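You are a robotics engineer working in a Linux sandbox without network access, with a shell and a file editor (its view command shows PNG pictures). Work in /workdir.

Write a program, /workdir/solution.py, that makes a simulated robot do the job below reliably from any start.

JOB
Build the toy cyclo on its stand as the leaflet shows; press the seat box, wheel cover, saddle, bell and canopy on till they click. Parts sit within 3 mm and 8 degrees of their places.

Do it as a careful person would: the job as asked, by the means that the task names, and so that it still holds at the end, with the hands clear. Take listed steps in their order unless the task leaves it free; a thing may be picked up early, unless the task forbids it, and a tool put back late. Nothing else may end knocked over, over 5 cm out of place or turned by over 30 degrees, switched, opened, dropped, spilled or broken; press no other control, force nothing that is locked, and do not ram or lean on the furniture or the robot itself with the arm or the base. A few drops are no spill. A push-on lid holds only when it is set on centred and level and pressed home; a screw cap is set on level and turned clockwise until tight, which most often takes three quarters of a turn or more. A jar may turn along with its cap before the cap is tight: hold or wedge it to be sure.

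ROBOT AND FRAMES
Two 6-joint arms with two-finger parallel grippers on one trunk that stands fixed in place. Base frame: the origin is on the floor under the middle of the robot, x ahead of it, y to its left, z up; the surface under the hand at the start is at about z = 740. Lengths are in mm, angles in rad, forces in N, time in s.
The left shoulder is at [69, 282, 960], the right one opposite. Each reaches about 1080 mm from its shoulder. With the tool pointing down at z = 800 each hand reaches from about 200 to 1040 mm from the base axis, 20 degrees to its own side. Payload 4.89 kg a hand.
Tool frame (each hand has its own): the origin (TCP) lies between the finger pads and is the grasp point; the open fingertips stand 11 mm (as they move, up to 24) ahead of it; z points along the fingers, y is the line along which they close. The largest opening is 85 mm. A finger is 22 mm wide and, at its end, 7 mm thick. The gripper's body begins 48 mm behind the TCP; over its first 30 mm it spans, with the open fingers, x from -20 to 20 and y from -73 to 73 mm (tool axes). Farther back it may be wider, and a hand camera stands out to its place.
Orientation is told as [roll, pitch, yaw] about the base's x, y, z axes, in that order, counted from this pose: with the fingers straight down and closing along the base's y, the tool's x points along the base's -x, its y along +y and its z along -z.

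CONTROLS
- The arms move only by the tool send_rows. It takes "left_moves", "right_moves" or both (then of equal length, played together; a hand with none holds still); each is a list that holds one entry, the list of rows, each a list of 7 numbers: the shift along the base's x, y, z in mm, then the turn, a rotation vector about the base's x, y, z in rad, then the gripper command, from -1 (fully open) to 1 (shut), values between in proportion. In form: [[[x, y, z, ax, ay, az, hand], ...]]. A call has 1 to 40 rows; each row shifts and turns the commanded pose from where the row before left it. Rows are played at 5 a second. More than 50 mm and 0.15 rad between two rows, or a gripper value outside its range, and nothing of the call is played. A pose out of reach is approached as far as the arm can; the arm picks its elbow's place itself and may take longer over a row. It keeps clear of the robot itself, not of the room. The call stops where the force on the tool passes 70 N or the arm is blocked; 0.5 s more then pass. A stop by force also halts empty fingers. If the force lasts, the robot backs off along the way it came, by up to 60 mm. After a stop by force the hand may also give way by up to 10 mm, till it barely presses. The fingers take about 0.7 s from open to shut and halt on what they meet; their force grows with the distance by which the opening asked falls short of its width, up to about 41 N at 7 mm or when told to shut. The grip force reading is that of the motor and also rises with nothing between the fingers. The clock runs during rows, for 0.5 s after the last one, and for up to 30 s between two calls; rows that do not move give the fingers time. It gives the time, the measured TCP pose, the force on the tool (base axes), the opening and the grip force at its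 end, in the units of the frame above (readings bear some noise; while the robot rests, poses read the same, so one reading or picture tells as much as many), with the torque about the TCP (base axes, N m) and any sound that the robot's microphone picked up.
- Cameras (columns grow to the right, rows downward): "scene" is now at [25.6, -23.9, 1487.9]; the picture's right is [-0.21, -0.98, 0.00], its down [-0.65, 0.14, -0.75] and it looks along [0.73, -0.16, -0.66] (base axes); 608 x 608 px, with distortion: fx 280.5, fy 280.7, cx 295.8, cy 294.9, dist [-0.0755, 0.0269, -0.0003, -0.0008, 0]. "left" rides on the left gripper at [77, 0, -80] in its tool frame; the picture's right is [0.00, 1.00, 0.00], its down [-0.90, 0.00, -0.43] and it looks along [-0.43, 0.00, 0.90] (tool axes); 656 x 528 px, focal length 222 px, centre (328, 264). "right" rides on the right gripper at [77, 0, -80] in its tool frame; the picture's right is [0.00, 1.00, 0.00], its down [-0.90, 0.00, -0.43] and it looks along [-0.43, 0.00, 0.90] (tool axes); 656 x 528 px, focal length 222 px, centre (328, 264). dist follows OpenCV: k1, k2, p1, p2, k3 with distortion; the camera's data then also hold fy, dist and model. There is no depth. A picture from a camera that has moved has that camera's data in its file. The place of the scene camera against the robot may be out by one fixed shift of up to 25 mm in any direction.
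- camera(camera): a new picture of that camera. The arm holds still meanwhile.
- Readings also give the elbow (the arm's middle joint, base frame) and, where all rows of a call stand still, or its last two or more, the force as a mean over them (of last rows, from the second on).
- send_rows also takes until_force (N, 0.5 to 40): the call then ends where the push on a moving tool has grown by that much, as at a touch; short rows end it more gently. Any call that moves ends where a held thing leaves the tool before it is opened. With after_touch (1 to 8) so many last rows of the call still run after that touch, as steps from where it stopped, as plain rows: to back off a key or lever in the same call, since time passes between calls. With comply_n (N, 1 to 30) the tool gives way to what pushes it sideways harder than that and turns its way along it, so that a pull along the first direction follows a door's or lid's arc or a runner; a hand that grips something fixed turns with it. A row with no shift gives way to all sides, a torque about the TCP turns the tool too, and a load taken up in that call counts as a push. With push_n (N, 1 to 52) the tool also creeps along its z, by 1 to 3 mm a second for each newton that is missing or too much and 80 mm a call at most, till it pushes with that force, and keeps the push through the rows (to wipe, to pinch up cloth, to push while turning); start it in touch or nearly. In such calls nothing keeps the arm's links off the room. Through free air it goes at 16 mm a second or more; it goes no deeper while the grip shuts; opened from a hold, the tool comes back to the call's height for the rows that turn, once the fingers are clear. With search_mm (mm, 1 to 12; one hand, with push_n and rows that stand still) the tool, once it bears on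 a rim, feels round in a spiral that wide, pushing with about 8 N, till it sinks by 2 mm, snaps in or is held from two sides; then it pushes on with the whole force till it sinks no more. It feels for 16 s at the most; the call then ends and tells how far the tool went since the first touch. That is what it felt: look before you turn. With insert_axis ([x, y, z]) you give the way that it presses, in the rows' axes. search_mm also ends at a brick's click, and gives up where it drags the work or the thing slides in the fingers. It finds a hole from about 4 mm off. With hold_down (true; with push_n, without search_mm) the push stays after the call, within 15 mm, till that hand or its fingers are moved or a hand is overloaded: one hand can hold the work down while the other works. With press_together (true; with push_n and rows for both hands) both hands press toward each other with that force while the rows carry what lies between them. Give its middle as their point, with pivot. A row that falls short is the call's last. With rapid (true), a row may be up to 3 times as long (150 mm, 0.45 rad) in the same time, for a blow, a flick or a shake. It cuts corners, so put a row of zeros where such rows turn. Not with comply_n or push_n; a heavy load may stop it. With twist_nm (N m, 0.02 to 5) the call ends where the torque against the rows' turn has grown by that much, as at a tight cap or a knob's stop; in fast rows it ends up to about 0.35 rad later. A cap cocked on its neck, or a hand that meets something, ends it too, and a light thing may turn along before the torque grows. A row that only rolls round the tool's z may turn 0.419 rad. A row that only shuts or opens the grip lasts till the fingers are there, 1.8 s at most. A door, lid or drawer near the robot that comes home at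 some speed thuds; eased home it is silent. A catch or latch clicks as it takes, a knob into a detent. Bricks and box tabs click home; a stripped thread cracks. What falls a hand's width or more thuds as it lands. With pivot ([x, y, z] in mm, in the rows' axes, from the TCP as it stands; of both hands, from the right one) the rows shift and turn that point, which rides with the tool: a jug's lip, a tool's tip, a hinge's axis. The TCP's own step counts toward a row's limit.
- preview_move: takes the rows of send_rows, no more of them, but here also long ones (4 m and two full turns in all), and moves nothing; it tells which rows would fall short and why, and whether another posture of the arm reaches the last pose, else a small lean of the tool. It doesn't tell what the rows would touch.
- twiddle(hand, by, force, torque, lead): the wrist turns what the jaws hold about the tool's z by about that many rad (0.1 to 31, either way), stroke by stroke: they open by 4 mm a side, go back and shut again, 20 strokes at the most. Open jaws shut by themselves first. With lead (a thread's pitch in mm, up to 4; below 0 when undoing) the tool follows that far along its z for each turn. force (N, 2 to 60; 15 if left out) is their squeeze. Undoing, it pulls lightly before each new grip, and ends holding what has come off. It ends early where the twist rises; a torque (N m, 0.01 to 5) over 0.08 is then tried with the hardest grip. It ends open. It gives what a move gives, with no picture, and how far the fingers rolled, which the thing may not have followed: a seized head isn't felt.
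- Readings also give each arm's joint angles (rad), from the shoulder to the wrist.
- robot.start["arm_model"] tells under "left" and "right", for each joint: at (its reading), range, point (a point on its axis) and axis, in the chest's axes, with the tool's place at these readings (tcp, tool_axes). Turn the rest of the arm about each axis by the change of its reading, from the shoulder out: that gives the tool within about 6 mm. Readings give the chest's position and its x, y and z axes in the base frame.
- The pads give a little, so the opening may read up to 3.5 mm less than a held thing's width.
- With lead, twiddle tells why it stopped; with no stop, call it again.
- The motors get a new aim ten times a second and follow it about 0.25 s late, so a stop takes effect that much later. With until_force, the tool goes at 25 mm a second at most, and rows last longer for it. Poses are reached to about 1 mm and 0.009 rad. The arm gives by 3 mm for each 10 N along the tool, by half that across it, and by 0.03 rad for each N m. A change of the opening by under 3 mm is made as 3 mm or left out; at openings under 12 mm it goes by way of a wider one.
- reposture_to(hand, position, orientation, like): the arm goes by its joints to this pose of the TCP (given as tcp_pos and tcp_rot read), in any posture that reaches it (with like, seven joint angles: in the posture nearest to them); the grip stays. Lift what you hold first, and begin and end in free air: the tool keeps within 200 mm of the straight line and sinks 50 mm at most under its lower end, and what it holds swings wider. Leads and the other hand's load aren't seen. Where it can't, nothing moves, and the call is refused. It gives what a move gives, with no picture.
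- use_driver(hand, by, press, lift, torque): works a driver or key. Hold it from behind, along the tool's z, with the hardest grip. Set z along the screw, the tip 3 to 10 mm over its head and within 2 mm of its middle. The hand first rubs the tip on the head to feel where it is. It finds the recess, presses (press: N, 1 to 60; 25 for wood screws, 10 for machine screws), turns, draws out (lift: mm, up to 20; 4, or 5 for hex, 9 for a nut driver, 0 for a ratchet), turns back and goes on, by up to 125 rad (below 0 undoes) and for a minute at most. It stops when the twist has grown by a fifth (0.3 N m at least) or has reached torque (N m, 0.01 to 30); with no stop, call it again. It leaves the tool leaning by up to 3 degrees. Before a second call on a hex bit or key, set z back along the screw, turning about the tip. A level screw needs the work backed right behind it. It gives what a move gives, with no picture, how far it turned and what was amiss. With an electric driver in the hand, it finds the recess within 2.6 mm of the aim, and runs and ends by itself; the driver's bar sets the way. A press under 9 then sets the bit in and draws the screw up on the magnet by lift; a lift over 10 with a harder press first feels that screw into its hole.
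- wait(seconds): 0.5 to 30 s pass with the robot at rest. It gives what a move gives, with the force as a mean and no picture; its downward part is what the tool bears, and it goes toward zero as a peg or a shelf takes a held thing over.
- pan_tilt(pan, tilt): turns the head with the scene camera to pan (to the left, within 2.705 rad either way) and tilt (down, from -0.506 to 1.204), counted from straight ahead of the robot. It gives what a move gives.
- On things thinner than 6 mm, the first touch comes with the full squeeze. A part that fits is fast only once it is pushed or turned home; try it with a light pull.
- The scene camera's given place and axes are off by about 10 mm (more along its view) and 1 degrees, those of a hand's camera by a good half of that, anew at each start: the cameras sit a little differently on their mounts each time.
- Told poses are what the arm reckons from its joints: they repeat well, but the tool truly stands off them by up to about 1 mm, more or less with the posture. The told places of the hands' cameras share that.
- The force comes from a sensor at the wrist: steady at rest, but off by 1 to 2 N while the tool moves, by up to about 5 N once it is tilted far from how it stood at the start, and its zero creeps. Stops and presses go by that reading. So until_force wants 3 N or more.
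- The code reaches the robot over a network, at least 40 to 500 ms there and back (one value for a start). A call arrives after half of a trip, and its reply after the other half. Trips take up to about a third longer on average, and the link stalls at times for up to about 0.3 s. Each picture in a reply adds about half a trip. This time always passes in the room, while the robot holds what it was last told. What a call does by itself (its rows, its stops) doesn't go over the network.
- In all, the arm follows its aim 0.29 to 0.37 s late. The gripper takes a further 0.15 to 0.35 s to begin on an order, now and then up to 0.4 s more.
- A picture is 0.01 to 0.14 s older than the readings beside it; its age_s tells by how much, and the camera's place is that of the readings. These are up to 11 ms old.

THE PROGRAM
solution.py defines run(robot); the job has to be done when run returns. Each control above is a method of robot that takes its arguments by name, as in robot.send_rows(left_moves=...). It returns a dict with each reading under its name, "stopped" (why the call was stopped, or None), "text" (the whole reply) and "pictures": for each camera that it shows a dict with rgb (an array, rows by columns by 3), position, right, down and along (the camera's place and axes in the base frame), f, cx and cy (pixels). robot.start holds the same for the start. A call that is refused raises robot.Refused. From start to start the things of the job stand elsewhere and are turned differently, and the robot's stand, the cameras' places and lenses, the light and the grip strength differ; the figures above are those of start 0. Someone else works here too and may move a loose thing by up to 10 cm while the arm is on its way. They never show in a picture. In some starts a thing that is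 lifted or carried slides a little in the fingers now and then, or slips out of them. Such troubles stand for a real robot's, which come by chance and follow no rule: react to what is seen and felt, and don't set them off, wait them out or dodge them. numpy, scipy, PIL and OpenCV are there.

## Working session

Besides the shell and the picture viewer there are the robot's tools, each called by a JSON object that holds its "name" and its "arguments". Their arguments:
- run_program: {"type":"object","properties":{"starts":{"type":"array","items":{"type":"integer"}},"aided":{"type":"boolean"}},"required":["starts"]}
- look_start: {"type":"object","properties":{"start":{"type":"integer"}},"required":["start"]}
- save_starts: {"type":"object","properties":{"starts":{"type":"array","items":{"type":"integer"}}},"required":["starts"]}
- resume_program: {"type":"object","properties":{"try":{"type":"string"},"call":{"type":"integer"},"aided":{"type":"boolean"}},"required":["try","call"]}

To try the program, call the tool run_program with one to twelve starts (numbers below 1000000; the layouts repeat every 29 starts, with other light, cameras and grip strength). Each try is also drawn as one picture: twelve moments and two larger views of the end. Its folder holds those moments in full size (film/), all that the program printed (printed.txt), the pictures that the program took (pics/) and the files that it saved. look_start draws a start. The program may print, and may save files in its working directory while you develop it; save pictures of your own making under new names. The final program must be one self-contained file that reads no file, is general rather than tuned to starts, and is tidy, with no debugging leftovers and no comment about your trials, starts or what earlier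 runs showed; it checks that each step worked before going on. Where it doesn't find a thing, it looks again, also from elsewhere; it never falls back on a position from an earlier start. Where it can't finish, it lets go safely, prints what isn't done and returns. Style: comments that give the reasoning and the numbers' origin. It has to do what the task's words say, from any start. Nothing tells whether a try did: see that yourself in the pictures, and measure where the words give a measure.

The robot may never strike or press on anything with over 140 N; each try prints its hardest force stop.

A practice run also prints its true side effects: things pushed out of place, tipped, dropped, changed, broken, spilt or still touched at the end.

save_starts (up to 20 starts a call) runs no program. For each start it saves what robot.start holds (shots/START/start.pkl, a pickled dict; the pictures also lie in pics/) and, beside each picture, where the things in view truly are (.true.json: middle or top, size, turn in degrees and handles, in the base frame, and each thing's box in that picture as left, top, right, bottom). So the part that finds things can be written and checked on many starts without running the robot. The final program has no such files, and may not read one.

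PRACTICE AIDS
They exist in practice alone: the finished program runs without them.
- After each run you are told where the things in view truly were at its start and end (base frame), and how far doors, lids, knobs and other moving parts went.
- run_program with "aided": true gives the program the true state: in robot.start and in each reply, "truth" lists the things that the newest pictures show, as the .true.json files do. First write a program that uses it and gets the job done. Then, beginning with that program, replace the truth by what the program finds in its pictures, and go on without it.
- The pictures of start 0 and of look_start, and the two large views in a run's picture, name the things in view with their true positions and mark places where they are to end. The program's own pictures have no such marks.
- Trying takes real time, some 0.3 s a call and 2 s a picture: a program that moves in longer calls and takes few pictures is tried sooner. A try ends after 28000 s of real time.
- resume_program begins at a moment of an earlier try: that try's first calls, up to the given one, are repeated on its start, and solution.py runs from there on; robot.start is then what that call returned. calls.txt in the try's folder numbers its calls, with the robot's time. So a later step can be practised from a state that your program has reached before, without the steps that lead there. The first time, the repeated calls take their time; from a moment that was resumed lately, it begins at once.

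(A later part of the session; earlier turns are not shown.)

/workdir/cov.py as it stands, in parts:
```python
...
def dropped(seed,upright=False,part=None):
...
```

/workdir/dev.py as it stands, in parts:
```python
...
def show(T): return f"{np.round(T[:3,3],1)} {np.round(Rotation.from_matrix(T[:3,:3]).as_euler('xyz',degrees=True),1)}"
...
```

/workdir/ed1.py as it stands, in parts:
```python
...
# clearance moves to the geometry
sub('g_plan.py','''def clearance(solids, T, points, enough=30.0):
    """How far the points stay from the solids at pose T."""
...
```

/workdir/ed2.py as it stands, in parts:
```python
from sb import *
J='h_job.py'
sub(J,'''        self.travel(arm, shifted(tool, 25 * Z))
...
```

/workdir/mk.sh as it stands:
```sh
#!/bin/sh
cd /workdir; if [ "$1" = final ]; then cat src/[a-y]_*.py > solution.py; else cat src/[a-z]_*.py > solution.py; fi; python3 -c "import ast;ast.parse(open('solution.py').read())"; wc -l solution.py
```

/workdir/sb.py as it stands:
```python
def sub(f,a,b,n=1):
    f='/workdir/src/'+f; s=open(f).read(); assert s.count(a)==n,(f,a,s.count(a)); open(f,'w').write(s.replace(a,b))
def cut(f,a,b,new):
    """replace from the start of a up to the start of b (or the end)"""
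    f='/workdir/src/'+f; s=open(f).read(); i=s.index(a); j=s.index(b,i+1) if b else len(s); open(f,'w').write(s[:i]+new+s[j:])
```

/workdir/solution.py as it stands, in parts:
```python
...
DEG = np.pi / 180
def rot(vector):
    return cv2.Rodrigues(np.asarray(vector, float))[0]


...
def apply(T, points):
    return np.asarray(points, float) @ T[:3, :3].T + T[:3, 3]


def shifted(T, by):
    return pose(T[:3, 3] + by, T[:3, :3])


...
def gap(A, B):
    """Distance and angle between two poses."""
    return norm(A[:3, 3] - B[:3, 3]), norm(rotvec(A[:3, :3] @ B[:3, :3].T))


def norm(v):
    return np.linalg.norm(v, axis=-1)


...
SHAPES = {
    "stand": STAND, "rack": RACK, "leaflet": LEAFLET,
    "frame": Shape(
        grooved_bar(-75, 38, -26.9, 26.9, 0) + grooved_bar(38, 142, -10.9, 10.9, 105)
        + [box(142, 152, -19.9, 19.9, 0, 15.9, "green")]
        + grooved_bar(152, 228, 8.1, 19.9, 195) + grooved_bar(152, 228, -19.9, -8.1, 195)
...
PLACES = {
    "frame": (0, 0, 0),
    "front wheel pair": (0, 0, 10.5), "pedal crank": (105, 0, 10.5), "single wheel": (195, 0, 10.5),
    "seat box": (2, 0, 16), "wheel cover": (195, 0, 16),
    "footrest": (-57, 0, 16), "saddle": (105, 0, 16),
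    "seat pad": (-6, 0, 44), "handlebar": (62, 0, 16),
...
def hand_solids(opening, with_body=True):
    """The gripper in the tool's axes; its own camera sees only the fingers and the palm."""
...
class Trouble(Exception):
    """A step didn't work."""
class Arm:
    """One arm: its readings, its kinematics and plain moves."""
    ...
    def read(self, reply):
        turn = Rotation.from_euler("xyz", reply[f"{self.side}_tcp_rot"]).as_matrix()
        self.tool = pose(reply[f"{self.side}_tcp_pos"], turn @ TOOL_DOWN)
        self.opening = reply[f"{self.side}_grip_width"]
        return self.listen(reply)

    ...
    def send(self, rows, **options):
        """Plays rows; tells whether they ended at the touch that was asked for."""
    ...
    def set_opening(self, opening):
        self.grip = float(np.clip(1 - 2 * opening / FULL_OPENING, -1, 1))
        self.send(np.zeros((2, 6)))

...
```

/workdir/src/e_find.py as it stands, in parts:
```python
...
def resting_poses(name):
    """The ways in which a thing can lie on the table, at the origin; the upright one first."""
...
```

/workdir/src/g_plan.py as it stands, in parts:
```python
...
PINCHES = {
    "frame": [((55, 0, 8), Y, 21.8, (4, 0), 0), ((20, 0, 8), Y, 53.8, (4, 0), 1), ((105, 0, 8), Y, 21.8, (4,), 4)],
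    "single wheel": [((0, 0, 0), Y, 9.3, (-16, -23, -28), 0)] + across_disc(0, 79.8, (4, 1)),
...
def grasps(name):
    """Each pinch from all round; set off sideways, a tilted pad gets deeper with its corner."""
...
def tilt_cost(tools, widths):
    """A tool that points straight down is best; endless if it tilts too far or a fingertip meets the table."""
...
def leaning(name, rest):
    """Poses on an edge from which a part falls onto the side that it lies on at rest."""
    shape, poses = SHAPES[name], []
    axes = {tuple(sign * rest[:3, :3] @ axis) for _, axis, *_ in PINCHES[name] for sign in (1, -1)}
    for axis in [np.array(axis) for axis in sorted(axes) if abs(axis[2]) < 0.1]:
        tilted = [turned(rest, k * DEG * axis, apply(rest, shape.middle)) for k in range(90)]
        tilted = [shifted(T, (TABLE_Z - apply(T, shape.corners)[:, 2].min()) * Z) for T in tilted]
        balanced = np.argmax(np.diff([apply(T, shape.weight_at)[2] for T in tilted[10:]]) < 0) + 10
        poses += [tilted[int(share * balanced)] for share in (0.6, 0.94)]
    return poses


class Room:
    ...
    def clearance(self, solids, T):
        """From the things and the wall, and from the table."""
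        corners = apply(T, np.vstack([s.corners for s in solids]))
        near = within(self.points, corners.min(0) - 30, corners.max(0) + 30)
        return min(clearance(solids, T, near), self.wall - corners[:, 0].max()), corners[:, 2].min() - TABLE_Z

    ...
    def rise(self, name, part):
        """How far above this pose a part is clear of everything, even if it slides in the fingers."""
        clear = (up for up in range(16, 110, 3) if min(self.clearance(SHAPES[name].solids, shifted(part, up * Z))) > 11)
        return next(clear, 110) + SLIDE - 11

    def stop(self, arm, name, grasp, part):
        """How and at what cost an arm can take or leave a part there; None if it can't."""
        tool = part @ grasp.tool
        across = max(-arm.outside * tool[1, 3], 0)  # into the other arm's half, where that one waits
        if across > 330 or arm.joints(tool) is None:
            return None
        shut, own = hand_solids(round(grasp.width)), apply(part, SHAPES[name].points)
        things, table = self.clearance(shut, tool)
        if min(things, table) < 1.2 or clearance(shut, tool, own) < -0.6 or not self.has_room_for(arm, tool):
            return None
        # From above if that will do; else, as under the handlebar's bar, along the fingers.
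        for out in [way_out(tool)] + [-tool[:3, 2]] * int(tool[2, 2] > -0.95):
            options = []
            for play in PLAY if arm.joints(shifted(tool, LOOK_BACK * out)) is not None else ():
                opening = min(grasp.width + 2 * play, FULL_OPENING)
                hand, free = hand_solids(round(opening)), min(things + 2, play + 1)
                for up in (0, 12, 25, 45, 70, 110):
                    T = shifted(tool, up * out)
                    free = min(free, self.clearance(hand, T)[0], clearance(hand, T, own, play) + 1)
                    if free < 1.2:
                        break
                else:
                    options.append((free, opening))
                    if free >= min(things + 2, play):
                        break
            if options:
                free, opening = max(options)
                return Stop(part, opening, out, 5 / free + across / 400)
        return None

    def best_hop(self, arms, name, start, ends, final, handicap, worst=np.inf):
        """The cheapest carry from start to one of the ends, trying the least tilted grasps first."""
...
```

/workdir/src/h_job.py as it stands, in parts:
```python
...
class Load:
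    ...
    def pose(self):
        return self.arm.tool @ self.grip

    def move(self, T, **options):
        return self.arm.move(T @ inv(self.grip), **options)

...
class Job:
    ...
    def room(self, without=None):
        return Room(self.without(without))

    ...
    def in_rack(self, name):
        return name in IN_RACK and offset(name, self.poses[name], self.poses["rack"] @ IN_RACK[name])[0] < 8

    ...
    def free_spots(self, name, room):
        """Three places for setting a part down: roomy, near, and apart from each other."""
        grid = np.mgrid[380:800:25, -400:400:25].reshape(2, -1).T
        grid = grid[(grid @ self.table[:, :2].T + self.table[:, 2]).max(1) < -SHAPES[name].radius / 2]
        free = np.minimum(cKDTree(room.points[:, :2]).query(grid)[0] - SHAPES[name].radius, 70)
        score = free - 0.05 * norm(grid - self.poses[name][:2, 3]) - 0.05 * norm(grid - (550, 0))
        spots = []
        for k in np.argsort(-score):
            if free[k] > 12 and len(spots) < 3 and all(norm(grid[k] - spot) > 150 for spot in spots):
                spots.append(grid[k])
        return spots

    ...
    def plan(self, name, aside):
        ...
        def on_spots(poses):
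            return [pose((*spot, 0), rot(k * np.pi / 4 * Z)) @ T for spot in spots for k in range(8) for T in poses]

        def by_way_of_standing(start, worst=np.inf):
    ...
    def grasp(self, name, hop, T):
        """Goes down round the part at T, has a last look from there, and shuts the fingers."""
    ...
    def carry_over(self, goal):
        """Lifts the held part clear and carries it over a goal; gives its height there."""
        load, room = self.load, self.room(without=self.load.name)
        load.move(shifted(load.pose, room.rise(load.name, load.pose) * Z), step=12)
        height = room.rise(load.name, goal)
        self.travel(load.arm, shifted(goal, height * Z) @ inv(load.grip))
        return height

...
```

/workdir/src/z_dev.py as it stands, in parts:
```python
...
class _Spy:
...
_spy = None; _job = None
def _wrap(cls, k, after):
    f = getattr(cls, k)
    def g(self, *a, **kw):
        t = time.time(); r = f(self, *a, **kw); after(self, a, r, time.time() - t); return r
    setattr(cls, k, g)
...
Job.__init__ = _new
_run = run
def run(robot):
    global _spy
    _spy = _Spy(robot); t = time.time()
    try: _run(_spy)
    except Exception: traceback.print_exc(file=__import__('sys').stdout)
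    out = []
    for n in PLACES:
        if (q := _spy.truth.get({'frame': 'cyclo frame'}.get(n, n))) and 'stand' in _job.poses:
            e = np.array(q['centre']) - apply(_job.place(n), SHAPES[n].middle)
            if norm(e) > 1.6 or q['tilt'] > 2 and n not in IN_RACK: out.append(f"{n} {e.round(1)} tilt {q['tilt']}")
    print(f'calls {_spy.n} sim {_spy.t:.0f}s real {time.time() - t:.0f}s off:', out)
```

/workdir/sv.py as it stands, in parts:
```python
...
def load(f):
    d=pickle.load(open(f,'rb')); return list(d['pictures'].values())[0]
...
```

View /workdir/v/a.png

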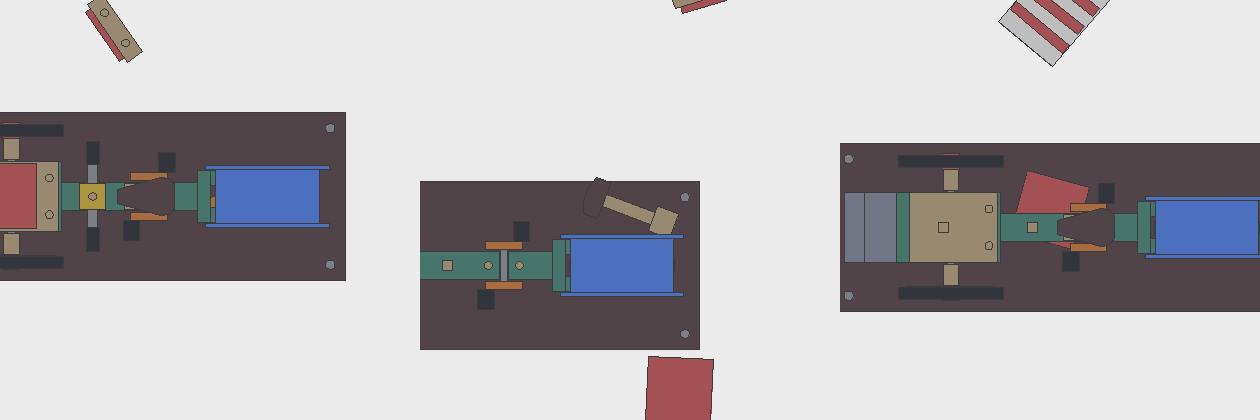

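```bash
cd /workdir && python3 - <<'E'
from sb import *
sub('g_plan.py','''    def stop(self, arm, name, grasp, part):''','''    def sidestep(self, load):
        """The level shift after which a held part has a free way up; it may have fallen under something."""
        bodies = (SHAPES[load.name].solids, load.pose), (hand_solids(round(load.arm.opening)), load.arm.tool)

        def free(by):
            return min(self.clearance(solids, shifted(T, by + 2 * Z))[0] for solids, T in bodies)

        least = min(free(0), 2) - 0.5
        steps = [length * rot(k * 30 * DEG * Z) @ X for length in (6, 12, 20, 30, 45) for k in range(12)]
        for by in [0 * X] + steps if least > -1.5 else ():  # else it sits on its pegs
            if all(free(k / 5 * by) > least for k in range(6)) and all(free(by + up * Z) > 1.5 for up in range(4, 110, 5)):
                return by
        return 0 * X

    def stop(self, arm, name, grasp, part):''')
sub('h_job.py','''        load.move(shifted(load.pose, room.rise(load.name, load.pose) * Z), step=12)
''','''        if not self.in_rack(load.name) and (by := room.sidestep(load)).any():
            load.move(shifted(load.pose, 2 * Z))
            load.move(shifted(load.pose, by), step=5, until_force=8)
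        load.move(shifted(load.pose, room.rise(load.name, load.pose) * Z), step=12)
''')
cut('g_plan.py','''    axes = {tuple(sign''','''        tilted = [turned''','''    for axis in [axis for axis in np.vstack([rest[:3, :3].T, -rest[:3, :3].T]) if abs(axis[2]) < 0.1]:
''')
sub('g_plan.py','''((105, 0, 8), Y, 21.8, (4,), 4)],''','''((105, 0, 8), Y, 21.8, (4,), 4),
              ((77.5, 0, 8), Z, 15.9, (8, 2), 4), ((2, 0, 8), Z, 15.9, (-8,), 4)],''')
s=open('src/z_dev.py').read()
s=s.replace("_run = run\n","""_wrap(Room, 'sidestep', lambda r, a, by, t: by.any() and print(f'   [{_spy.n}] SIDESTEP {by} ({t:.1f}s)'))
_follow = Arm.follow
def _f(arm, poses, **o):
    l = _job.load
    if l and l.arm is arm and _chaos and l.name in _chaos and l.hop.final and len(poses) > 8 and gap(poses[0], poses[-1])[0] > 60:
        left = np.array([norm((T - poses[-1])[:2, 3]) for T in poses]); k = max(1, np.argmax(left <= _chaos.pop(l.name)))
        _follow(arm, poses[:k]); print(f'   [{_spy.n}] CHAOS drop {l.name} {left[k]:.0f} mm before its place, at', apply(l.pose, SHAPES[l.name].middle).round())
        arm.set_opening(l.hop.grasp.width + 12); arm.send(np.zeros((3, 6))); arm.set_opening(0)
        raise Trouble('chaos')
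    return _follow(arm, poses, **o)
Arm.follow = _f
_chaos = {}
_run = run
""")
s=s.replace("    _spy = _Spy(robot); t = time.time()\n","""    _spy = _Spy(robot); t = time.time()
    if n := globals().get('CHAOS'):
        g = np.random.default_rng(int(robot.start['pictures']['scene']['rgb'].sum()) if 'scene' in robot.start.get('pictures', {}) else 0)
        _chaos.update(n if type(n) is dict else {list(PLACES)[k]: g.uniform(5, 130) for k in g.choice(len(PLACES), n, replace=False)}); print('chaos', _chaos)
""")
open('src/z_dev.py','w').write(s)
E
python3 cov.py drop "[57,69,147,160,186,200,212,88,142]"; ./mk.sh; echo "CHAOS = 5" >> solution.py
```

```text
57 BAD frame [-0. -1. -0.] z0 frame
69 BAD frame [1. 0. 0.] z0 frame
147 BAD frame [-0.  1. -0.] z0 frame
160 BAD frame [-0.  1. -0.] z0 frame
186 BAD frame [-0.  1. -0.] z0 frame
200 BAD frame [-0. -1. -0.] z0 frame
212 BAD frame [-0.  1. -0.] z0 frame
88 BAD footrest [-0.6  0.  -0.8] z12 trest
142 BAD frame [-0.  0. -1.] z12 frame
2136 solution.py
```

```bash
cd /workdir && cat > t31.py <<'E'
from cov import *
j,m=dropped(int(sys.argv[1])); T=j.poses[m]; print(show(T)); room=j.room(without=m); rests=resting_poses(m)
L=leaning(m,rests[0]); print([show(x) for x in L]); spots=j.free_spots(m,room); print(spots)
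h=room.best_hop(j.arms,m,T,[T],False,0); print(h and (h.cost,h.grasp.width))
options=grasps(m); tools,widths,costs=map(np.array,zip(*options))
for x in L: print(np.isfinite(tilt_cost(T@tools,widths)+tilt_cost(x@tools,widths)).sum())
E
python3 t31.py 147
```

```text
[453.3 208.4 768.3] [90.   2.1 38.1]
['[-76.5   8.8 758.3] [43.  0.  0.]', '[-76.5  12.  764.9] [68.  0.  0.]', '[-57.3   0.  919.7] [ 0. 52.  0.]', '[-24.8   0.  965.2] [ 0. 81.  0.]', '[-76.5  -8.8 758.3] [-43.   0.   0.]', '[-76.5 -12.  764.9] [-68.   0.   0.]', '[-38.1   0.  798.3] [  0. -51.   0.]', '[ -0.5   0.  813.9] [  0. -80.   0.]']
[]
(np.float64(5.181639608339179), 15.9)
0
270
0
90
0
0
0
72
```

```bash
cd /workdir && python3 - <<'E'
from sb import *
sub('h_job.py','.query(grid)[0] - SHAPES[name].radius, 70)','.query(grid)[0] - min(SHAPES[name].radius, 65), 70)')
sub('h_job.py','''            return [pose((*spot, 0), rot(k * np.pi / 4 * Z)) @ T for spot in spots for k in range(8) for T in poses]
''','''            poses = [pose((*spot, 0), rot(k * np.pi / 4 * Z)) @ T for spot in spots for k in range(8) for T in poses]
            return [T for T in poses if room.clearance(SHAPES[name].solids, T)[0] > 12]
''')
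E
python3 cov.py drop "[57,147,160,186,200,212,142,4]"; ./mk.sh; echo "CHAOS = 5" >> solution.py
```

```text
57 BAD frame [-0. -1. -0.] z0  l VIA-LEAN w16 t2/22 a243 c5.9 1s |  l VIA-LEAN w16 t2/22 a243 c5.9 0s |  l VIA-LEAN w16 t2/22 a243 c5.9 0s |  l VIA-LEAN w16 t2/22 a243 c5.9 0s |  l VIA-LEAN w16 t2/22 a243 c5.9 0s |  l VIA-LEAN w16 t2/22 a243 c5.9 0s |  l VIA-LEAN w16 t2/22 a243 c5.9 0s |  l VIA-LEAN w16 t2/22 a243 c5.9 0s | 
147 BAD frame [-0.  1. -0.] z0  l VIA-LEAN w16 t2/22 a279 c5.9 1s |  l VIA-LEAN w16 t2/22 a279 c5.9 0s |  l VIA-LEAN w16 t2/22 a279 c5.9 0s |  l VIA-LEAN w16 t2/22 a279 c5.9 0s |  l VIA-LEAN w16 t2/22 a279 c5.9 0s |  l VIA-LEAN w16 t2/22 a279 c5.9 0s |  l VIA-LEAN w16 t2/22 a279 c5.9 0s |  l VIA-LEAN w16 t2/22 a279 c5.9 0s | 
160 BAD frame [-0.  1. -0.] z0  l VIA-LEAN w16 t2/22 a279 c5.9 0s |  l VIA-LEAN w16 t2/22 a279 c5.9 0s |  l VIA-LEAN w16 t2/22 a279 c5.9 0s |  l VIA-LEAN w16 t2/22 a279 c5.9 0s |  l VIA-LEAN w16 t2/22 a279 c5.9 0s |  l VIA-LEAN w16 t2/22 a279 c5.9 0s |  l VIA-LEAN w16 t2/22 a279 c5.9 0s |  l VIA-LEAN w16 t2/22 a279 c5.9 0s | 
186 BAD frame [-0.  1. -0.] z0  l VIA-LEAN w16 t2/22 a279 c5.9 0s |  l VIA-LEAN w16 t2/22 a279 c5.9 0s |  l VIA-LEAN w16 t2/22 a279 c5.9 0s |  l VIA-LEAN w16 t2/22 a279 c5.9 0s |  l VIA-LEAN w16 t2/22 a279 c5.9 0s |  l VIA-LEAN w16 t2/22 a279 c5.9 0s |  l VIA-LEAN w16 t2/22 a279 c5.9 0s |  l VIA-LEAN w16 t2/22 a279 c5.9 0s | 
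200 BAD frame [-0. -1. -0.] z0  l VIA-LEAN w16 t2/22 a243 c6.0 0s |  l VIA-LEAN w16 t2/22 a243 c5.9 0s |  l VIA-LEAN w16 t2/22 a243 c5.9 0s |  l VIA-LEAN w16 t2/22 a243 c5.9 0s |  l VIA-LEAN w16 t2/22 a243 c5.9 0s |  l VIA-LEAN w16 t2/22 a243 c5.9 0s |  l VIA-LEAN w16 t2/22 a243 c5.9 0s |  l VIA-LEAN w16 t2/22 a243 c5.9 0s | 
212 BAD frame [-0.  1. -0.] z0  l VIA-LEAN w16 t2/22 a279 c5.9 1s |  l VIA-LEAN w16 t2/22 a279 c5.9 1s |  l VIA-LEAN w16 t2/22 a279 c5.9 1s |  l VIA-LEAN w16 t2/22 a279 c5.9 1s |  l VIA-LEAN w16 t2/22 a279 c5.9 1s |  l VIA-LEAN w16 t2/22 a279 c5.9 1s |  l VIA-LEAN w16 t2/22 a279 c5.9 1s |  l VIA-LEAN w16 t2/22 a279 c5.9 1s | 
142 ok  frame [-0.  0. -1.] z12  l VIA-LEAN w22 t45/55 a243 c7.3 2s |  l VIA-LEAN w22 t52/13 a315 c6.1 3s |  l w22 t0/0 a261 c1.4 0s
4 ok  handlebar [ 0.   0.3 -1. ] z12  r VIA-LEAN w20 t19/15 a378 c5.4 18s |  r VIA w20 t61/30 a261 c8.1 11s |  r VIA w20 t45/45 a261 c7.8 5s |  r w20 t0/0 a198 c2.0 0s
2137 solution.py
```

{"name": "run_program", "arguments": {"starts": [95,96,97,98,99,100], "aided": true}}

```text
start 95: the program ran to its end; ended at 924 s after 399 calls; force stops 0; side effects: none; picture: runs/032_start95/film.png
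truly, at the start (base frame, mm): cyclo frame middle [852.0, 160.0, 753.0], turned 7.0 degrees; front wheel pair middle [915.0, 275.0, 786.0], turned -90.0 degrees; pedal crank middle [725.0, 276.0, 786.0], turned -90.0 degrees; single wheel middle [810.0, 276.0, 786.0], turned -90.0 degrees; footrest middle [739.0, -457.0, 760.0], turned 9.0 degrees; handlebar middle [833.0, -450.0, 784.0], turned -127.0 degrees; seat pad middle [961.0, -123.0, 748.0], turned -32.0 degrees; backrest middle [721.0, -306.0, 784.0], turned 0.0 degrees; seat box middle [636.0, -248.0, 759.0], turned -6.0 degrees; wheel cover middle [789.0, -594.0, 761.0], turned -75.0 degrees; saddle middle [958.0, -325.0, 753.0], turned -83.0 degrees; bell middle [886.0, -242.0, 748.0], turned -151.0 degrees; canopy middle [950.0, -1.0, 749.0], turned 97.0 degrees
truly, at the end (base frame, mm): cyclo frame middle [770.0, -94.0, 797.0], turned -90.0 degrees; front wheel pair middle [769.0, -17.0, 795.0], turned -90.0 degrees; pedal crank middle [769.0, -122.0, 795.0], turned 88.0 degrees; single wheel middle [769.0, -212.0, 795.0], turned 89.0 degrees; footrest middle [739.0, -457.0, 760.0], turned 9.0 degrees; handlebar middle [833.0, -450.0, 784.0], turned -127.0 degrees; seat pad middle [961.0, -123.0, 748.0], turned -32.0 degrees; backrest middle [721.0, -306.0, 784.0], turned 0.0 degrees; seat box middle [770.0, -20.0, 819.0], turned -90.0 degrees; wheel cover middle [770.0, -286.0, 788.0], turned 115.0 degrees; saddle middle [963.0, -335.0, 753.0], turned -106.0 degrees; bell middle [886.0, -242.0, 748.0], turned -151.0 degrees; canopy middle [950.0, -1.0, 749.0], turned 97.0 degrees
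43 -0.11] sup 0.69/29 0.71/37 0.71/38 0.70/41 0.14/-58 0.12/-62 of 121
   [320] touch 4 N at [0.33 0.2  6.54]
   HEARD 332 snap 22
[333] wheel cover: right FINAL w=46.8 open 67/67 tilt 0/0 cost 1.0 at [ 789. -593.] (0.1s)
   [344] CHAOS drop wheel cover 57 mm before its place, at [ 788. -274.  900.]
wheel cover: chaos
   [356] find wheel cover (3 views, 3t, 4s) area 0.95 edges 0.63/276 [ 781.9 -272.7  773.9] [ 47.5  24.  -64.6] mid [ 770. -285.  787.] {'centre': [770.0, -286.0, 788.0], 'yaw': 115.0, 'tilt': 50}
wheel cover: no grasp reaches the wheel cover
   [363] find wheel cover (3 views, 3t, 5s) area 0.95 edges 0.62/257 [ 782.  -272.8  773.4] [-46.8 -23.7 115.3] mid [ 771. -285.  787.] {'centre': [770.0, -286.0, 788.0], 'yaw': 115.0, 'tilt': 50}
wheel cover: no grasp reaches the wheel cover
   [370] find wheel cover (3 views, 3t, 4s) area 0.95 edges 0.62/262 [ 781.5 -272.9  773.9] [ 46.2  23.6 -64.9] mid [ 770. -285.  787.] {'centre': [770.0, -286.0, 788.0], 'yaw': 115.0, 'tilt': 50}
wheel cover: no grasp reaches the wheel cover
   [377] find wheel cover (3 views, 3t, 4s) area 0.95 edges 0.62/256 [ 781.9 -272.9  773.8] [-46.6 -23.7 115.4] mid [ 770. -285.  787.] {'centre': [770.0, -286.0, 788.0], 'yaw': 115.0, 'tilt': 50}
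wheel cover: no grasp reaches the wheel cover
   [384] find wheel cover (3 views, 3t, 4s) area 0.95 edges 0.60/258 [ 782.  -272.8  773.3] [-46.9 -23.5 115.6] mid [ 771. -285.  787.] {'centre': [770.0, -286.0, 788.0], 'yaw': 115.0, 'tilt': 50}
wheel cover: no grasp reaches the wheel cover
   [391] find wheel cover (3 views, 3t, 4s) area 0.94 edges 0.63/260 [ 781.7 -272.9  773.7] [-46.3 -23.6 115.1] mid [ 770. -285.  787.] {'centre': [770.0, -286.0, 788.0], 'yaw': 115.0, 'tilt': 50}
wheel cover: no grasp reaches the wheel cover
   [398] find wheel cover (3 views, 3t, 4s) area 0.95 edges 0.63/256 [ 781.8 -273.   773.7] [-46.2 -23.5 115.1] mid [ 770. -285.  787.] {'centre': [770.0, -286.0, 788.0], 'yaw': 115.0, 'tilt': 50}
wheel cover: no grasp reaches the wheel cover
gave up on the wheel cover
Not done: wheel cover, footrest, saddle, seat pad, handlebar, bell, backrest, canopy.
calls 399 sim 924s real 745s off: ['wheel cover [ -0.2 -73.8 -33.1] tilt 50', 'footrest [ -31.1 -500.8  -59.8] tilt 0', 'saddle [ 192.8 -215.   -80.7] tilt 90', 'seat pad [ 190.9 -111.8  -88.4] tilt 0', 'handlebar [  62.8 -370.8  -60.6] tilt 0', 'bell [ 115.8 -162.8 -140.1] tilt 0', 'backrest [ -49.2 -262.2  -88.6] tilt 0', 'canopy [ 179.8   11.2 -168.5] tilt 0']

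start 96: the program ran to its end; ended at 457 s after 169 calls; force stops 0; side effects: none; picture: runs/032_start96/film.png
truly, at the start (base frame, mm): cyclo frame middle [540.0, 220.0, 753.0], turned 135.0 degrees; front wheel pair middle [815.0, 225.0, 786.0], turned -90.0 degrees; pedal crank middle [625.0, 226.0, 786.0], turned -90.0 degrees; single wheel middle [710.0, 226.0, 786.0], turned -90.0 degrees; footrest middle [771.0, -299.0, 760.0], turned -109.0 degrees; handlebar middle [618.0, -413.0, 784.0], turned -59.0 degrees; seat pad middle [817.0, -153.0, 748.0], turned 105.0 degrees; backrest middle [751.0, -418.0, 784.0], turned -135.0 degrees; seat box middle [484.0, -380.0, 759.0], turned 156.0 degrees; wheel cover middle [590.0, -518.0, 761.0], turned -173.0 degrees; saddle middle [835.0, -560.0, 753.0], turned 136.0 degrees; bell middle [746.0, -476.0, 748.0], turned -74.0 degrees; canopy middle [772.0, 106.0, 749.0], turned -117.0 degrees
truly, at the end (base frame, mm): cyclo frame middle [670.0, -144.0, 797.0], turned -90.0 degrees; front wheel pair middle [671.0, -67.0, 795.0], turned 92.0 degrees; pedal crank middle [695.0, -107.0, 804.0], turned -91.0 degrees; single wheel middle [710.0, 226.0, 786.0], turned -90.0 degrees; footrest middle [771.0, -299.0, 760.0], turned -109.0 degrees; handlebar middle [618.0, -413.0, 784.0], turned -59.0 degrees; seat pad middle [817.0, -153.0, 748.0], turned 105.0 degrees; backrest middle [751.0, -418.0, 784.0], turned -135.0 degrees; seat box middle [484.0, -380.0, 759.0], turned 156.0 degrees; wheel cover middle [590.0, -518.0, 761.0], turned -173.0 degrees; saddle middle [835.0, -560.0, 753.0], turned 136.0 degrees; bell middle [746.0, -476.0, 748.0], turned -74.0 degrees; canopy middle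 [789.0, 159.0, 749.0], turned -96.0 degrees
 FINAL w=36 open 56/56 tilt 0/0 cost 3.2 at [625. 226.] (2.7s)
   [113] CHAOS drop pedal crank 60 mm before its place, at [693. -97. 892.]
pedal crank: chaos
   [126] find pedal crank (3 views, 5t, 4s) area 0.71 edges 0.64/223 [ 695.3 -107.3  804.3] [ 34.8 -11.7  90.1] mid [ 695. -107.  804.] {'centre': [695.0, -107.0, 804.0], 'yaw': -91.0, 'tilt': 37}
pedal crank: no grasp reaches the pedal crank
   [133] find pedal crank (3 views, 5t, 4s) area 0.69 edges 0.68/210 [ 695.3 -107.4  804.3] [-35.   12.  -90.1] mid [ 695. -107.  804.] {'centre': [695.0, -107.0, 804.0], 'yaw': -91.0, 'tilt': 37}
pedal crank: no grasp reaches the pedal crank
   [140] find pedal crank (3 views, 5t, 3s) area 0.69 edges 0.67/206 [ 695.2 -107.2  804.5] [-34.9  12.1 -90.2] mid [ 695. -107.  805.] {'centre': [695.0, -107.0, 804.0], 'yaw': -91.0, 'tilt': 37}
pedal crank: no grasp reaches the pedal crank
   [147] find pedal crank (3 views, 5t, 5s) area 0.71 edges 0.66/207 [ 695.3 -107.2  804.2] [-34.8  12.2 -90.2] mid [ 695. -107.  804.] {'centre': [695.0, -107.0, 804.0], 'yaw': -91.0, 'tilt': 37}
pedal crank: no grasp reaches the pedal crank
   [154] find pedal crank (3 views, 5t, 4s) area 0.69 edges 0.62/226 [ 695.3 -107.3  804.4] [ 34.5 -12.5  89.5] mid [ 695. -107.  804.] {'centre': [695.0, -107.0, 804.0], 'yaw': -91.0, 'tilt': 37}
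pedal crank: no grasp reaches the pedal crank
   [161] find pedal crank (3 views, 5t, 5s) area 0.71 edges 0.64/226 [ 695.3 -107.3  804.6] [ 34.4 -13.   89.5] mid [ 695. -107.  805.] {'centre': [695.0, -107.0, 804.0], 'yaw': -91.0, 'tilt': 37}
pedal crank: no grasp reaches the pedal crank
   [168] find pedal crank (3 views, 5t, 4s) area 0.71 edges 0.65/225 [ 695.1 -107.3  804.4] [ 34.9 -12.   89.9] mid [ 695. -107.  804.] {'centre': [695.0, -107.0, 804.0], 'yaw': -91.0, 'tilt': 37}
pedal crank: no grasp reaches the pedal crank
gave up on the pedal crank
Not done: pedal crank, single wheel, seat box, wheel cover, footrest, saddle, seat pad, handlebar, bell, backrest, canopy.
calls 169 sim 456s real 439s off: ['pedal crank [25.  65.9  9.5] tilt 37', 'single wheel [ 40.1 488.9  -8.5] tilt 15', 'seat box [-186.  -310.1  -60. ] tilt 0', 'wheel cover [ -79.9 -255.1  -60.2] tilt 0', 'footrest [ 101.  -292.1  -59.9] tilt 0', 'saddle [ 165.1 -389.3  -80.8] tilt 90', 'seat pad [147.  -91.1 -88.5] tilt 0', 'handlebar [ -51.9 -283.1  -60.7] tilt 0', 'bell [  76.1 -346.1 -140.2] tilt 0', 'backrest [  81.1 -323.5  -88.7] tilt 0', 'canopy [ 119.1  222.  -168.6] tilt 0']

start 97: the program ran to its end; ended at 1734 s after 639 calls; force stops 0; side effects: none; picture: runs/032_start97/film.png
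truly, at the start (base frame, mm): cyclo frame middle [570.0, 181.0, 753.0], turned -164.0 degrees; front wheel pair middle [865.0, 324.0, 786.0], turned -90.0 degrees; pedal crank middle [675.0, 326.0, 786.0], turned -90.0 degrees; single wheel middle [760.0, 326.0, 786.0], turned -90.0 degrees; footrest middle [908.0, -323.0, 760.0], turned 170.0 degrees; handlebar middle [726.0, -322.0, 784.0], turned -71.0 degrees; seat pad middle [897.0, 77.0, 748.0], turned -2.0 degrees; backrest middle [847.0, -45.0, 784.0], turned -55.0 degrees; seat box middle [942.0, -188.0, 759.0], turned -147.0 degrees; wheel cover middle [546.0, -82.0, 761.0], turned 79.0 degrees; saddle middle [630.0, -201.0, 753.0], turned -173.0 degrees; bell middle [653.0, -283.0, 748.0], turned -130.0 degrees; canopy middle [937.0, 174.0, 749.0], turned -112.0 degrees
truly, at the end (base frame, mm): cyclo frame middle [720.0, -45.0, 797.0], turned -90.0 degrees; front wheel pair middle [719.0, 32.0, 795.0], turned -91.0 degrees; pedal crank middle [720.0, -73.0, 795.0], turned -90.0 degrees; single wheel middle [720.0, -163.0, 795.0], turned -90.0 degrees; footrest middle [721.0, 93.0, 820.0], turned -90.0 degrees; handlebar middle [720.0, -30.0, 844.0], turned 90.0 degrees; seat pad middle [721.0, 37.0, 837.0], turned 179.0 degrees; backrest middle [720.0, 6.0, 873.0], turned -91.0 degrees; seat box middle [720.0, 30.0, 819.0], turned -90.0 degrees; wheel cover middle [720.0, -163.0, 821.0], turned -90.0 degrees; saddle middle [720.0, -71.0, 834.0], turned -90.0 degrees; bell middle [720.0, -30.0, 888.0], turned -69.0 degrees; canopy middle [721.0, 38.0, 917.0], turned -91.0 degrees
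749.] {'centre': [898.0, 78.0, 748.0], 'yaw': -1.0, 'tilt': 0}
[439] handlebar: right FINAL w=19.8 open 40/40 tilt 0/0 cost 2.1 at [ 726. -322.] (0.3s)
[459] bell: right FINAL w=17.9 open 38/38 tilt 0/0 cost 1.5 at [ 654. -283.] (1.3s)
   [468] CHAOS drop bell 0 mm before its place, at [720. -50. 945.]
bell: chaos
   [480] find bell (3 views, 3t, 3s) area 0.71 edges 0.58/133 [719.3 -50.9 868.6] [ 6.2  5.  46. ] mid [720. -51. 877.] {'centre': [720.0, -51.0, 876.0], 'yaw': -159.0, 'tilt': 0}
[480] bell: right FINAL w=17.9 open 38/38 tilt 8/0 cost 2.7 at [719. -51.] (1.2s)
   [484] find bell (1 views, 3t, 1s) area 0.39 edges 0.62/51 [720.  -51.8 868. ] [ -4.9  -3.7 -89.9] mid [721. -51. 876.] {'centre': [720.0, -51.0, 876.0], 'yaw': -159.0, 'tilt': 0}
   HEARD 506 snap 12
solution.py:2048: UserWarning: Gimbal lock detected. Setting third angle to zero since it is not possible to uniquely determine all angles.
  t = time.time(); r = f(self, *a, **kw); after(self, a, r, time.time() - t); return r
[507] backrest: right via [485.4   0.  746.9] [-0. 90.  0.] w=53.8 open 74/74 tilt 1/0 cost 1.3 at [852. -51.] (0.9s)
   [530] find backrest (3 views, 6t, 3s) area 0.89 edges 0.67/381 [485.5  -0.3 745.7] [-40.8  88.7 -41. ] mid [530.  -0. 749.] {'centre': [529.0, 0.0, 749.0], 'yaw': 180.0, 'tilt': 90}
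[530] backrest: right via [531.7   1.7 740. ] [ 0.  0. 45.] w=53.8 open 74/74 tilt 29/60 cost 7.8 at [486.  -0.] (0.3s)
[546] backrest: left FINAL w=53.8 open 74/74 tilt 0/0 cost 0.9 at [532.   2.] (0.1s)
   [557] CHAOS drop backrest 85 mm before its place, at [628.  -5. 979.]
   HEARD 558 thud 
backrest: chaos
   [570] find backrest (3 views, 6t, 3s) area 0.97 edges 0.67/313 [604.3   2.3 751.5] [  82.4  -89.6 -167.7] mid [601.  47. 749.] {'centre': [600.0, 47.0, 749.0], 'yaw': -85.0, 'tilt': 90}
[570] backrest: left via [505.  147.6 740. ] [  0.   0. -90.] w=53.8 open 68/74 tilt 45/45 cost 6.7 at [604.   2.] (1.1s)
   [583] grip [-0.51 -0.3  -0.29] [ 0.16 -0.08 -0.  ] shift [-0.78 -0.71  0.02] sup 0.33/-0 0.36/1 0.38/7 0.33/7 0.61/12 0.62/14 of 99
[587] backrest: left FINAL w=53.8 open 74/74 tilt 0/0 cost 0.9 at [505. 148.] (0.1s)
[608] canopy: left FINAL w=53.8 open 74/74 tilt 15/15 cost 3.4 at [938. 174.] (0.1s)
   HEARD 627 snap 22
   [632] seat canopy [-2.28  0.86 -2.24] [-0.47 -0.79 -1.16] sup 0.93/362
   [636] seat canopy [-0.75  0.31 -0.72] [-0.35 -0.35 -0.09] sup 0.95/347
The cyclo is built.
calls 639 sim 1733s real 1447s off: ['canopy [ 1.   1.  -0.8] tilt 1']

start 98: the program ran to its end; ended at 1366 s after 556 calls; force stops 0; side effects: none; picture: runs/032_start98/film.png
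truly, at the start (base frame, mm): cyclo frame middle [668.0, 25.0, 753.0], turned -123.0 degrees; front wheel pair middle [915.0, 224.0, 786.0], turned -90.0 degrees; pedal crank middle [725.0, 226.0, 786.0], turned -90.0 degrees; single wheel middle [810.0, 226.0, 786.0], turned -90.0 degrees; footrest middle [944.0, -23.0, 760.0], turned -26.0 degrees; handlebar middle [931.0, -517.0, 784.0], turned -95.0 degrees; seat pad middle [675.0, -307.0, 748.0], turned 87.0 degrees; backrest middle [978.0, -328.0, 784.0], turned 17.0 degrees; seat box middle [894.0, -399.0, 759.0], turned -49.0 degrees; wheel cover middle [901.0, -133.0, 761.0], turned -169.0 degrees; saddle middle [873.0, -674.0, 753.0], turned 84.0 degrees; bell middle [716.0, -577.0, 748.0], turned -137.0 degrees; canopy middle [966.0, 89.0, 749.0], turned -4.0 degrees
truly, at the end (base frame, mm): cyclo frame middle [770.0, -145.0, 797.0], turned -90.0 degrees; front wheel pair middle [770.0, -69.0, 795.0], turned -90.0 degrees; pedal crank middle [769.0, -174.0, 795.0], turned 87.0 degrees; single wheel middle [769.0, -264.0, 795.0], turned -90.0 degrees; footrest middle [770.0, -8.0, 820.0], turned -90.0 degrees; handlebar middle [770.0, -130.0, 844.0], turned -90.0 degrees; seat pad middle [770.0, -63.0, 837.0], turned 180.0 degrees; backrest middle [1009.0, -320.0, 749.0], turned -178.0 degrees; seat box middle [770.0, -70.0, 819.0], turned -90.0 degrees; wheel cover middle [769.0, -263.0, 821.0], turned -90.0 degrees; saddle middle [770.0, -171.0, 834.0], turned -89.0 degrees; bell middle [781.0, -208.0, 808.0], turned -159.0 degrees; canopy middle [966.0, 89.0, 749.0], turned -4.0 degrees
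dle: right via [605.  -72.8 740. ] [ 0.  0. 90.] w=43.2 open 63/63 tilt 46/45 cost 7.2 at [ 676. -149.] (0.8s)
[426] saddle: right FINAL w=43.2 open 63/63 tilt 0/0 cost 1.6 at [605. -73.] (0.1s)
   [446] seat saddle [ 0.27 -0.04  1.62] [ 0.12 -0.17  0.6 ] sup 0.86/68
   HEARD 452 snap 12
[453] seat pad: right FINAL w=49.6 open 70/64 tilt 0/0 cost 1.4 at [ 675. -308.] (0.1s)
[471] handlebar: right FINAL w=19.8 open 40/40 tilt 0/0 cost 2.1 at [ 932. -517.] (0.2s)
[491] bell: right FINAL w=17.9 open 38/38 tilt 0/0 cost 1.5 at [ 717. -577.] (1.9s)
   [501] CHAOS drop bell 61 mm before its place, at [ 783. -210.  944.]
   HEARD 502 thud 
bell: chaos
   [513] find bell (3 views, 3t, 3s) area 0.74 edges 0.54/65 [ 782.5 -207.7  813. ] [-178.4   -6.8  177.4] mid [ 782. -208.  805.] {'centre': [781.0, -208.0, 808.0], 'yaw': -159.0, 'tilt': 0}
bell: no grasp reaches the bell
   [520] find bell (3 views, 3t, 3s) area 0.73 edges 0.56/95 [ 782.  -203.4  801.1] [ 11.7 -19.1  73.6] mid [ 783. -206.  809.] {'centre': [781.0, -208.0, 808.0], 'yaw': -159.0, 'tilt': 0}
bell: no grasp reaches the bell
   [527] find bell (3 views, 3t, 3s) area 0.76 edges 0.51/60 [ 781.2 -208.5  815.6] [164.9 -18.5  58.6] mid [ 784. -207.  808.] {'centre': [781.0, -208.0, 808.0], 'yaw': -159.0, 'tilt': 0}
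bell: no grasp reaches the bell
   [534] find bell (3 views, 3t, 3s) area 0.74 edges 0.47/62 [ 782.3 -207.9  814.4] [-174.1   -7.2  -34.7] mid [ 784. -208.  806.] {'centre': [781.0, -208.0, 808.0], 'yaw': -159.0, 'tilt': 0}
bell: no grasp reaches the bell
   [541] find bell (3 views, 3t, 3s) area 0.78 edges 0.47/67 [ 781.7 -207.5  814.4] [-173.1   -4.7 -166.9] mid [ 781. -209.  806.] {'centre': [781.0, -208.0, 808.0], 'yaw': -159.0, 'tilt': 0}
bell: no grasp reaches the bell
   [548] find bell (3 views, 3t, 4s) area 0.58 edges 0.51/103 [ 789.1 -207.3  804.5] [ 39.4  -2.5 -82.4] mid [ 784. -208.  811.] {'centre': [781.0, -208.0, 808.0], 'yaw': -159.0, 'tilt': 0}
bell: no grasp reaches the bell
   [555] find bell (3 views, 3t, 3s) area 0.70 edges 0.47/59 [ 782.2 -207.4  813.5] [173.3   2.8 -22.7] mid [ 781. -208.  805.] {'centre': [781.0, -208.0, 808.0], 'yaw': -159.0, 'tilt': 0}
bell: no grasp reaches the bell
gave up on the bell
Not done: bell, backrest, canopy.
calls 556 sim 1366s real 1250s off: ['pedal crank [-1.3 -0.9  0.4] tilt 75', 'single wheel [-1.4 -0.9  0.6] tilt 75', 'bell [ 10.8 -77.8 -80.3] tilt 0', 'backrest [ 238.8 -225.2 -123.8] tilt 90', 'canopy [ 195.8  152.3 -168.8] tilt 0']

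start 99: the program ran to its end; ended at 1150 s after 516 calls; force stops 0; side effects: none; picture: runs/032_start99/film.png
truly, at the start (base frame, mm): cyclo frame middle [767.0, 156.0, 753.0], turned -18.0 degrees; front wheel pair middle [815.0, 325.0, 786.0], turned -90.0 degrees; pedal crank middle [625.0, 326.0, 786.0], turned -90.0 degrees; single wheel middle [710.0, 326.0, 786.0], turned -90.0 degrees; footrest middle [512.0, -119.0, 760.0], turned -40.0 degrees; handlebar middle [749.0, -415.0, 784.0], turned -69.0 degrees; seat pad middle [791.0, -202.0, 748.0], turned -133.0 degrees; backrest middle [813.0, -275.0, 784.0], turned -116.0 degrees; seat box middle [545.0, -321.0, 759.0], turned 48.0 degrees; wheel cover middle [896.0, -369.0, 761.0], turned 77.0 degrees; saddle middle [520.0, -222.0, 753.0], turned -113.0 degrees; bell middle [695.0, -244.0, 748.0], turned -161.0 degrees; canopy middle [841.0, -51.0, 749.0], turned 140.0 degrees
truly, at the end (base frame, mm): cyclo frame middle [670.0, -45.0, 797.0], turned -90.0 degrees; front wheel pair middle [669.0, 31.0, 795.0], turned -90.0 degrees; pedal crank middle [670.0, -72.0, 795.0], turned -90.0 degrees; single wheel middle [670.0, -164.0, 795.0], turned -90.0 degrees; footrest middle [671.0, 93.0, 820.0], turned -90.0 degrees; handlebar middle [795.0, -19.0, 754.0], turned 171.0 degrees; seat pad middle [671.0, 38.0, 837.0], turned 179.0 degrees; backrest middle [813.0, -275.0, 784.0], turned -116.0 degrees; seat box middle [670.0, 30.0, 819.0], turned -90.0 degrees; wheel cover middle [669.0, -163.0, 821.0], turned -90.0 degrees; saddle middle [670.0, -71.0, 834.0], turned -90.0 degrees; bell middle [695.0, -244.0, 748.0], turned -161.0 degrees; canopy middle [850.0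, -53.0, 749.0], turned 140.0 degrees
0, 753.0], 'yaw': 69.0, 'tilt': 90}
[388] saddle: right via [ 527.8 -300.   740. ] [  0.   0. 180.] w=43.2 open 63/63 tilt 46/45 cost 7.2 at [559. -43.] (0.3s)
[404] saddle: right FINAL w=43.2 open 63/63 tilt 0/0 cost 0.9 at [ 528. -300.] (0.1s)
   HEARD 429 snap 16
[430] seat pad: right FINAL w=49.6 open 70/64 tilt 0/0 cost 1.3 at [ 791. -202.] (0.2s)
   [446] touch 4 N at [ 0.39 -0.04  0.41]
[449] handlebar: right FINAL w=19.8 open 40/40 tilt 0/0 cost 2.0 at [ 749. -415.] (0.2s)
   [461] CHAOS drop handlebar 36 mm before its place, at [688. -65. 956.]
handlebar: chaos
   [473] find handlebar (3 views, 4t, 2s) area 0.76 edges 0.60/307 [781.  -61.  752.5] [ 83.  -75.5 168.2] mid [795. -19. 754.] {'centre': [795.0, -19.0, 754.0], 'yaw': 171.0, 'tilt': 88}
handlebar: no grasp reaches the handlebar
   [480] find handlebar (3 views, 4t, 3s) area 0.78 edges 0.55/372 [781.2 -61.3 752.3] [ 80.1 -75.4 171.3] mid [795. -19. 754.] {'centre': [795.0, -19.0, 754.0], 'yaw': 171.0, 'tilt': 88}
handlebar: no grasp reaches the handlebar
   [487] find handlebar (3 views, 4t, 3s) area 0.77 edges 0.56/368 [781.2 -61.  752.7] [ 82.6 -75.3 168.7] mid [795. -19. 754.] {'centre': [795.0, -19.0, 754.0], 'yaw': 171.0, 'tilt': 88}
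handlebar: no grasp reaches the handlebar
   [494] find handlebar (3 views, 4t, 2s) area 0.79 edges 0.54/375 [781.  -61.2 752.6] [ 81.3 -75.8 169.8] mid [795. -19. 754.] {'centre': [795.0, -19.0, 754.0], 'yaw': 171.0, 'tilt': 88}
handlebar: no grasp reaches the handlebar
   [501] find handlebar (3 views, 4t, 2s) area 0.76 edges 0.55/372 [781.  -61.2 752.8] [ 82.7 -75.2 168.5] mid [795. -19. 754.] {'centre': [795.0, -19.0, 754.0], 'yaw': 171.0, 'tilt': 88}
handlebar: no grasp reaches the handlebar
   [508] find handlebar (3 views, 4t, 2s) area 0.77 edges 0.58/363 [781.2 -61.1 752. ] [-80.   75.5  -8.8] mid [795. -19. 754.] {'centre': [795.0, -19.0, 754.0], 'yaw': 171.0, 'tilt': 88}
handlebar: no grasp reaches the handlebar
   [515] find handlebar (3 views, 4t, 2s) area 0.80 edges 0.56/361 [781.2 -61.2 752.3] [-80.5  75.3  -9.2] mid [795. -19. 754.] {'centre': [795.0, -19.0, 754.0], 'yaw': 171.0, 'tilt': 88}
handlebar: no grasp reaches the handlebar
gave up on the handlebar
Not done: handlebar, bell, backrest, canopy.
calls 516 sim 1150s real 1090s off: ['front wheel pair [-1.  -1.4  0.5] tilt 45', 'handlebar [125.   10.6 -90.7] tilt 88', 'bell [  25.  -214.5 -140.2] tilt 0', 'backrest [ 143.  -280.9  -88.6] tilt 0', 'canopy [ 180.   -90.5 -168.6] tilt 0']

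start 100: the program ran to its end; ended at 1493 s after 603 calls; force stops 0; side effects: none; picture: runs/032_start100/film.png
truly, at the start (base frame, mm): cyclo frame middle [742.0, 149.0, 753.0], turned 9.0 degrees; front wheel pair middle [865.0, 274.0, 786.0], turned -90.0 degrees; pedal crank middle [675.0, 276.0, 786.0], turned -90.0 degrees; single wheel middle [760.0, 276.0, 786.0], turned -90.0 degrees; footrest middle [788.0, -330.0, 760.0], turned 165.0 degrees; handlebar middle [830.0, -394.0, 784.0], turned -93.0 degrees; seat pad middle [866.0, -62.0, 748.0], turned 49.0 degrees; backrest middle [827.0, -263.0, 784.0], turned -115.0 degrees; seat box middle [999.0, -384.0, 759.0], turned 32.0 degrees; wheel cover middle [610.0, -254.0, 761.0], turned 111.0 degrees; saddle middle [687.0, -473.0, 753.0], turned -23.0 degrees; bell middle [789.0, -469.0, 748.0], turned 12.0 degrees; canopy middle [560.0, -54.0, 749.0], turned 87.0 degrees
truly, at the end (base frame, mm): cyclo frame middle [720.0, -95.0, 797.0], turned -90.0 degrees; front wheel pair middle [719.0, -18.0, 795.0], turned -90.0 degrees; pedal crank middle [720.0, -123.0, 795.0], turned 90.0 degrees; single wheel middle [720.0, -213.0, 795.0], turned -90.0 degrees; footrest middle [721.0, 42.0, 820.0], turned -90.0 degrees; handlebar middle [720.0, -81.0, 844.0], turned -91.0 degrees; seat pad middle [720.0, -12.0, 837.0], turned -91.0 degrees; backrest middle [827.0, -263.0, 784.0], turned -115.0 degrees; seat box middle [720.0, -20.0, 819.0], turned -90.0 degrees; wheel cover middle [720.0, -213.0, 821.0], turned 90.0 degrees; saddle middle [720.0, -121.0, 834.0], turned -90.0 degrees; canopy middle [560.0, -54.0, 749.0], turned 87.0 degrees
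{'centre': [767.0, -205.0, 760.0], 'yaw': -60.0, 'tilt': 0}
[563] bell: right FINAL w=17.9 open 25/38 tilt 25/0 cost 4.5 at [ 766. -202.] (0.9s)
   [567] find bell (1 views, 3t, 1s) area 0.56 edges 0.00/0 [ 720.5 -142.6  803.8] [ 88.6  28.6 179.9] mid [ 720. -134.  804.] {'centre': [767.0, -205.0, 760.0], 'yaw': -60.0, 'tilt': 0}
bell: the bell isn't where it was
   [574] find bell (3 views, 3t, 3s) area 0.75 edges 0.51/89 [ 763.8 -210.3  758.7] [ 36.6  -2.3 148.6] mid [ 767. -206.  765.] {'centre': [767.0, -205.0, 760.0], 'yaw': -60.0, 'tilt': 0}
bell: no grasp reaches the bell
   [581] find bell (3 views, 3t, 3s) area 0.70 edges 0.57/90 [ 769.5 -209.4  757. ] [-15.2  19.8  90.7] mid [ 767. -207.  764.] {'centre': [767.0, -205.0, 760.0], 'yaw': -60.0, 'tilt': 0}
[581] bell: right FINAL w=17.9 open 23/38 tilt 19/15 cost 5.8 at [ 770. -209.] (2.9s)
   [585] find bell (1 views, 3t, 1s) area 0.74 edges 0.51/63 [ 767.  -208.3  756.2] [  0.5 -16.  -92.6] mid [ 767. -206.  764.] {'centre': [767.0, -205.0, 760.0], 'yaw': -60.0, 'tilt': 0}
bell: the bell lies otherwise than planned
[585] bell: right FINAL w=17.9 open 25/38 tilt 16/0 cost 3.6 at [ 767. -208.] (2.9s)
   [588] find bell (1 views, 3t, 1s) area 0.78 edges 0.45/65 [ 766.  -207.8  755.9] [ -4.8 -12.2 -88.8] mid [ 767. -206.  764.] {'centre': [767.0, -205.0, 760.0], 'yaw': -60.0, 'tilt': 0}
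bell: the bell lies otherwise than planned
[588] bell: right FINAL w=17.9 open 32/38 tilt 13/0 cost 2.8 at [ 766. -208.] (2.1s)
   [591] find bell (1 views, 3t, 1s) area 0.86 edges 0.53/58 [ 758.  -210.5  750.5] [-57.    2.6 -53.4] mid [ 764. -207.  755.] {'centre': [767.0, -205.0, 760.0], 'yaw': -60.0, 'tilt': 0}
bell: the bell isn't where it was
   [598] find bell (3 views, 3t, 3s) area 0.76 edges 0.54/111 [ 766.6 -202.2  755.4] [ -13.7   15.7 -130.6] mid [ 767. -205.  763.] {'centre': [767.0, -205.0, 760.0], 'yaw': -60.0, 'tilt': 0}
[598] bell: right FINAL w=17.9 open 23/38 tilt 21/0 cost 4.1 at [ 767. -202.] (0.9s)
   [602] find bell (1 views, 3t, 1s) area 0.52 edges 0.36/10 [ 727.4 -135.2  803.2] [  66.5   58.8 -100.8] mid [ 719. -137.  805.] {'centre': [767.0, -205.0, 760.0], 'yaw': -60.0, 'tilt': 0}
bell: the bell isn't where it was
gave up on the bell
Not done: bell, backrest, canopy.
calls 603 sim 1493s real 1408s off: ['footrest [ 1.7 -1.  -0.2] tilt 0', 'handlebar [ 0.7 -1.1 -1.1] tilt 0', 'bell [  47.8 -125.1 -128.6] tilt 0', 'backrest [ 107.8 -218.6  -89. ] tilt 0', 'canopy [-159.2  -41.1 -169. ] tilt 0']
```

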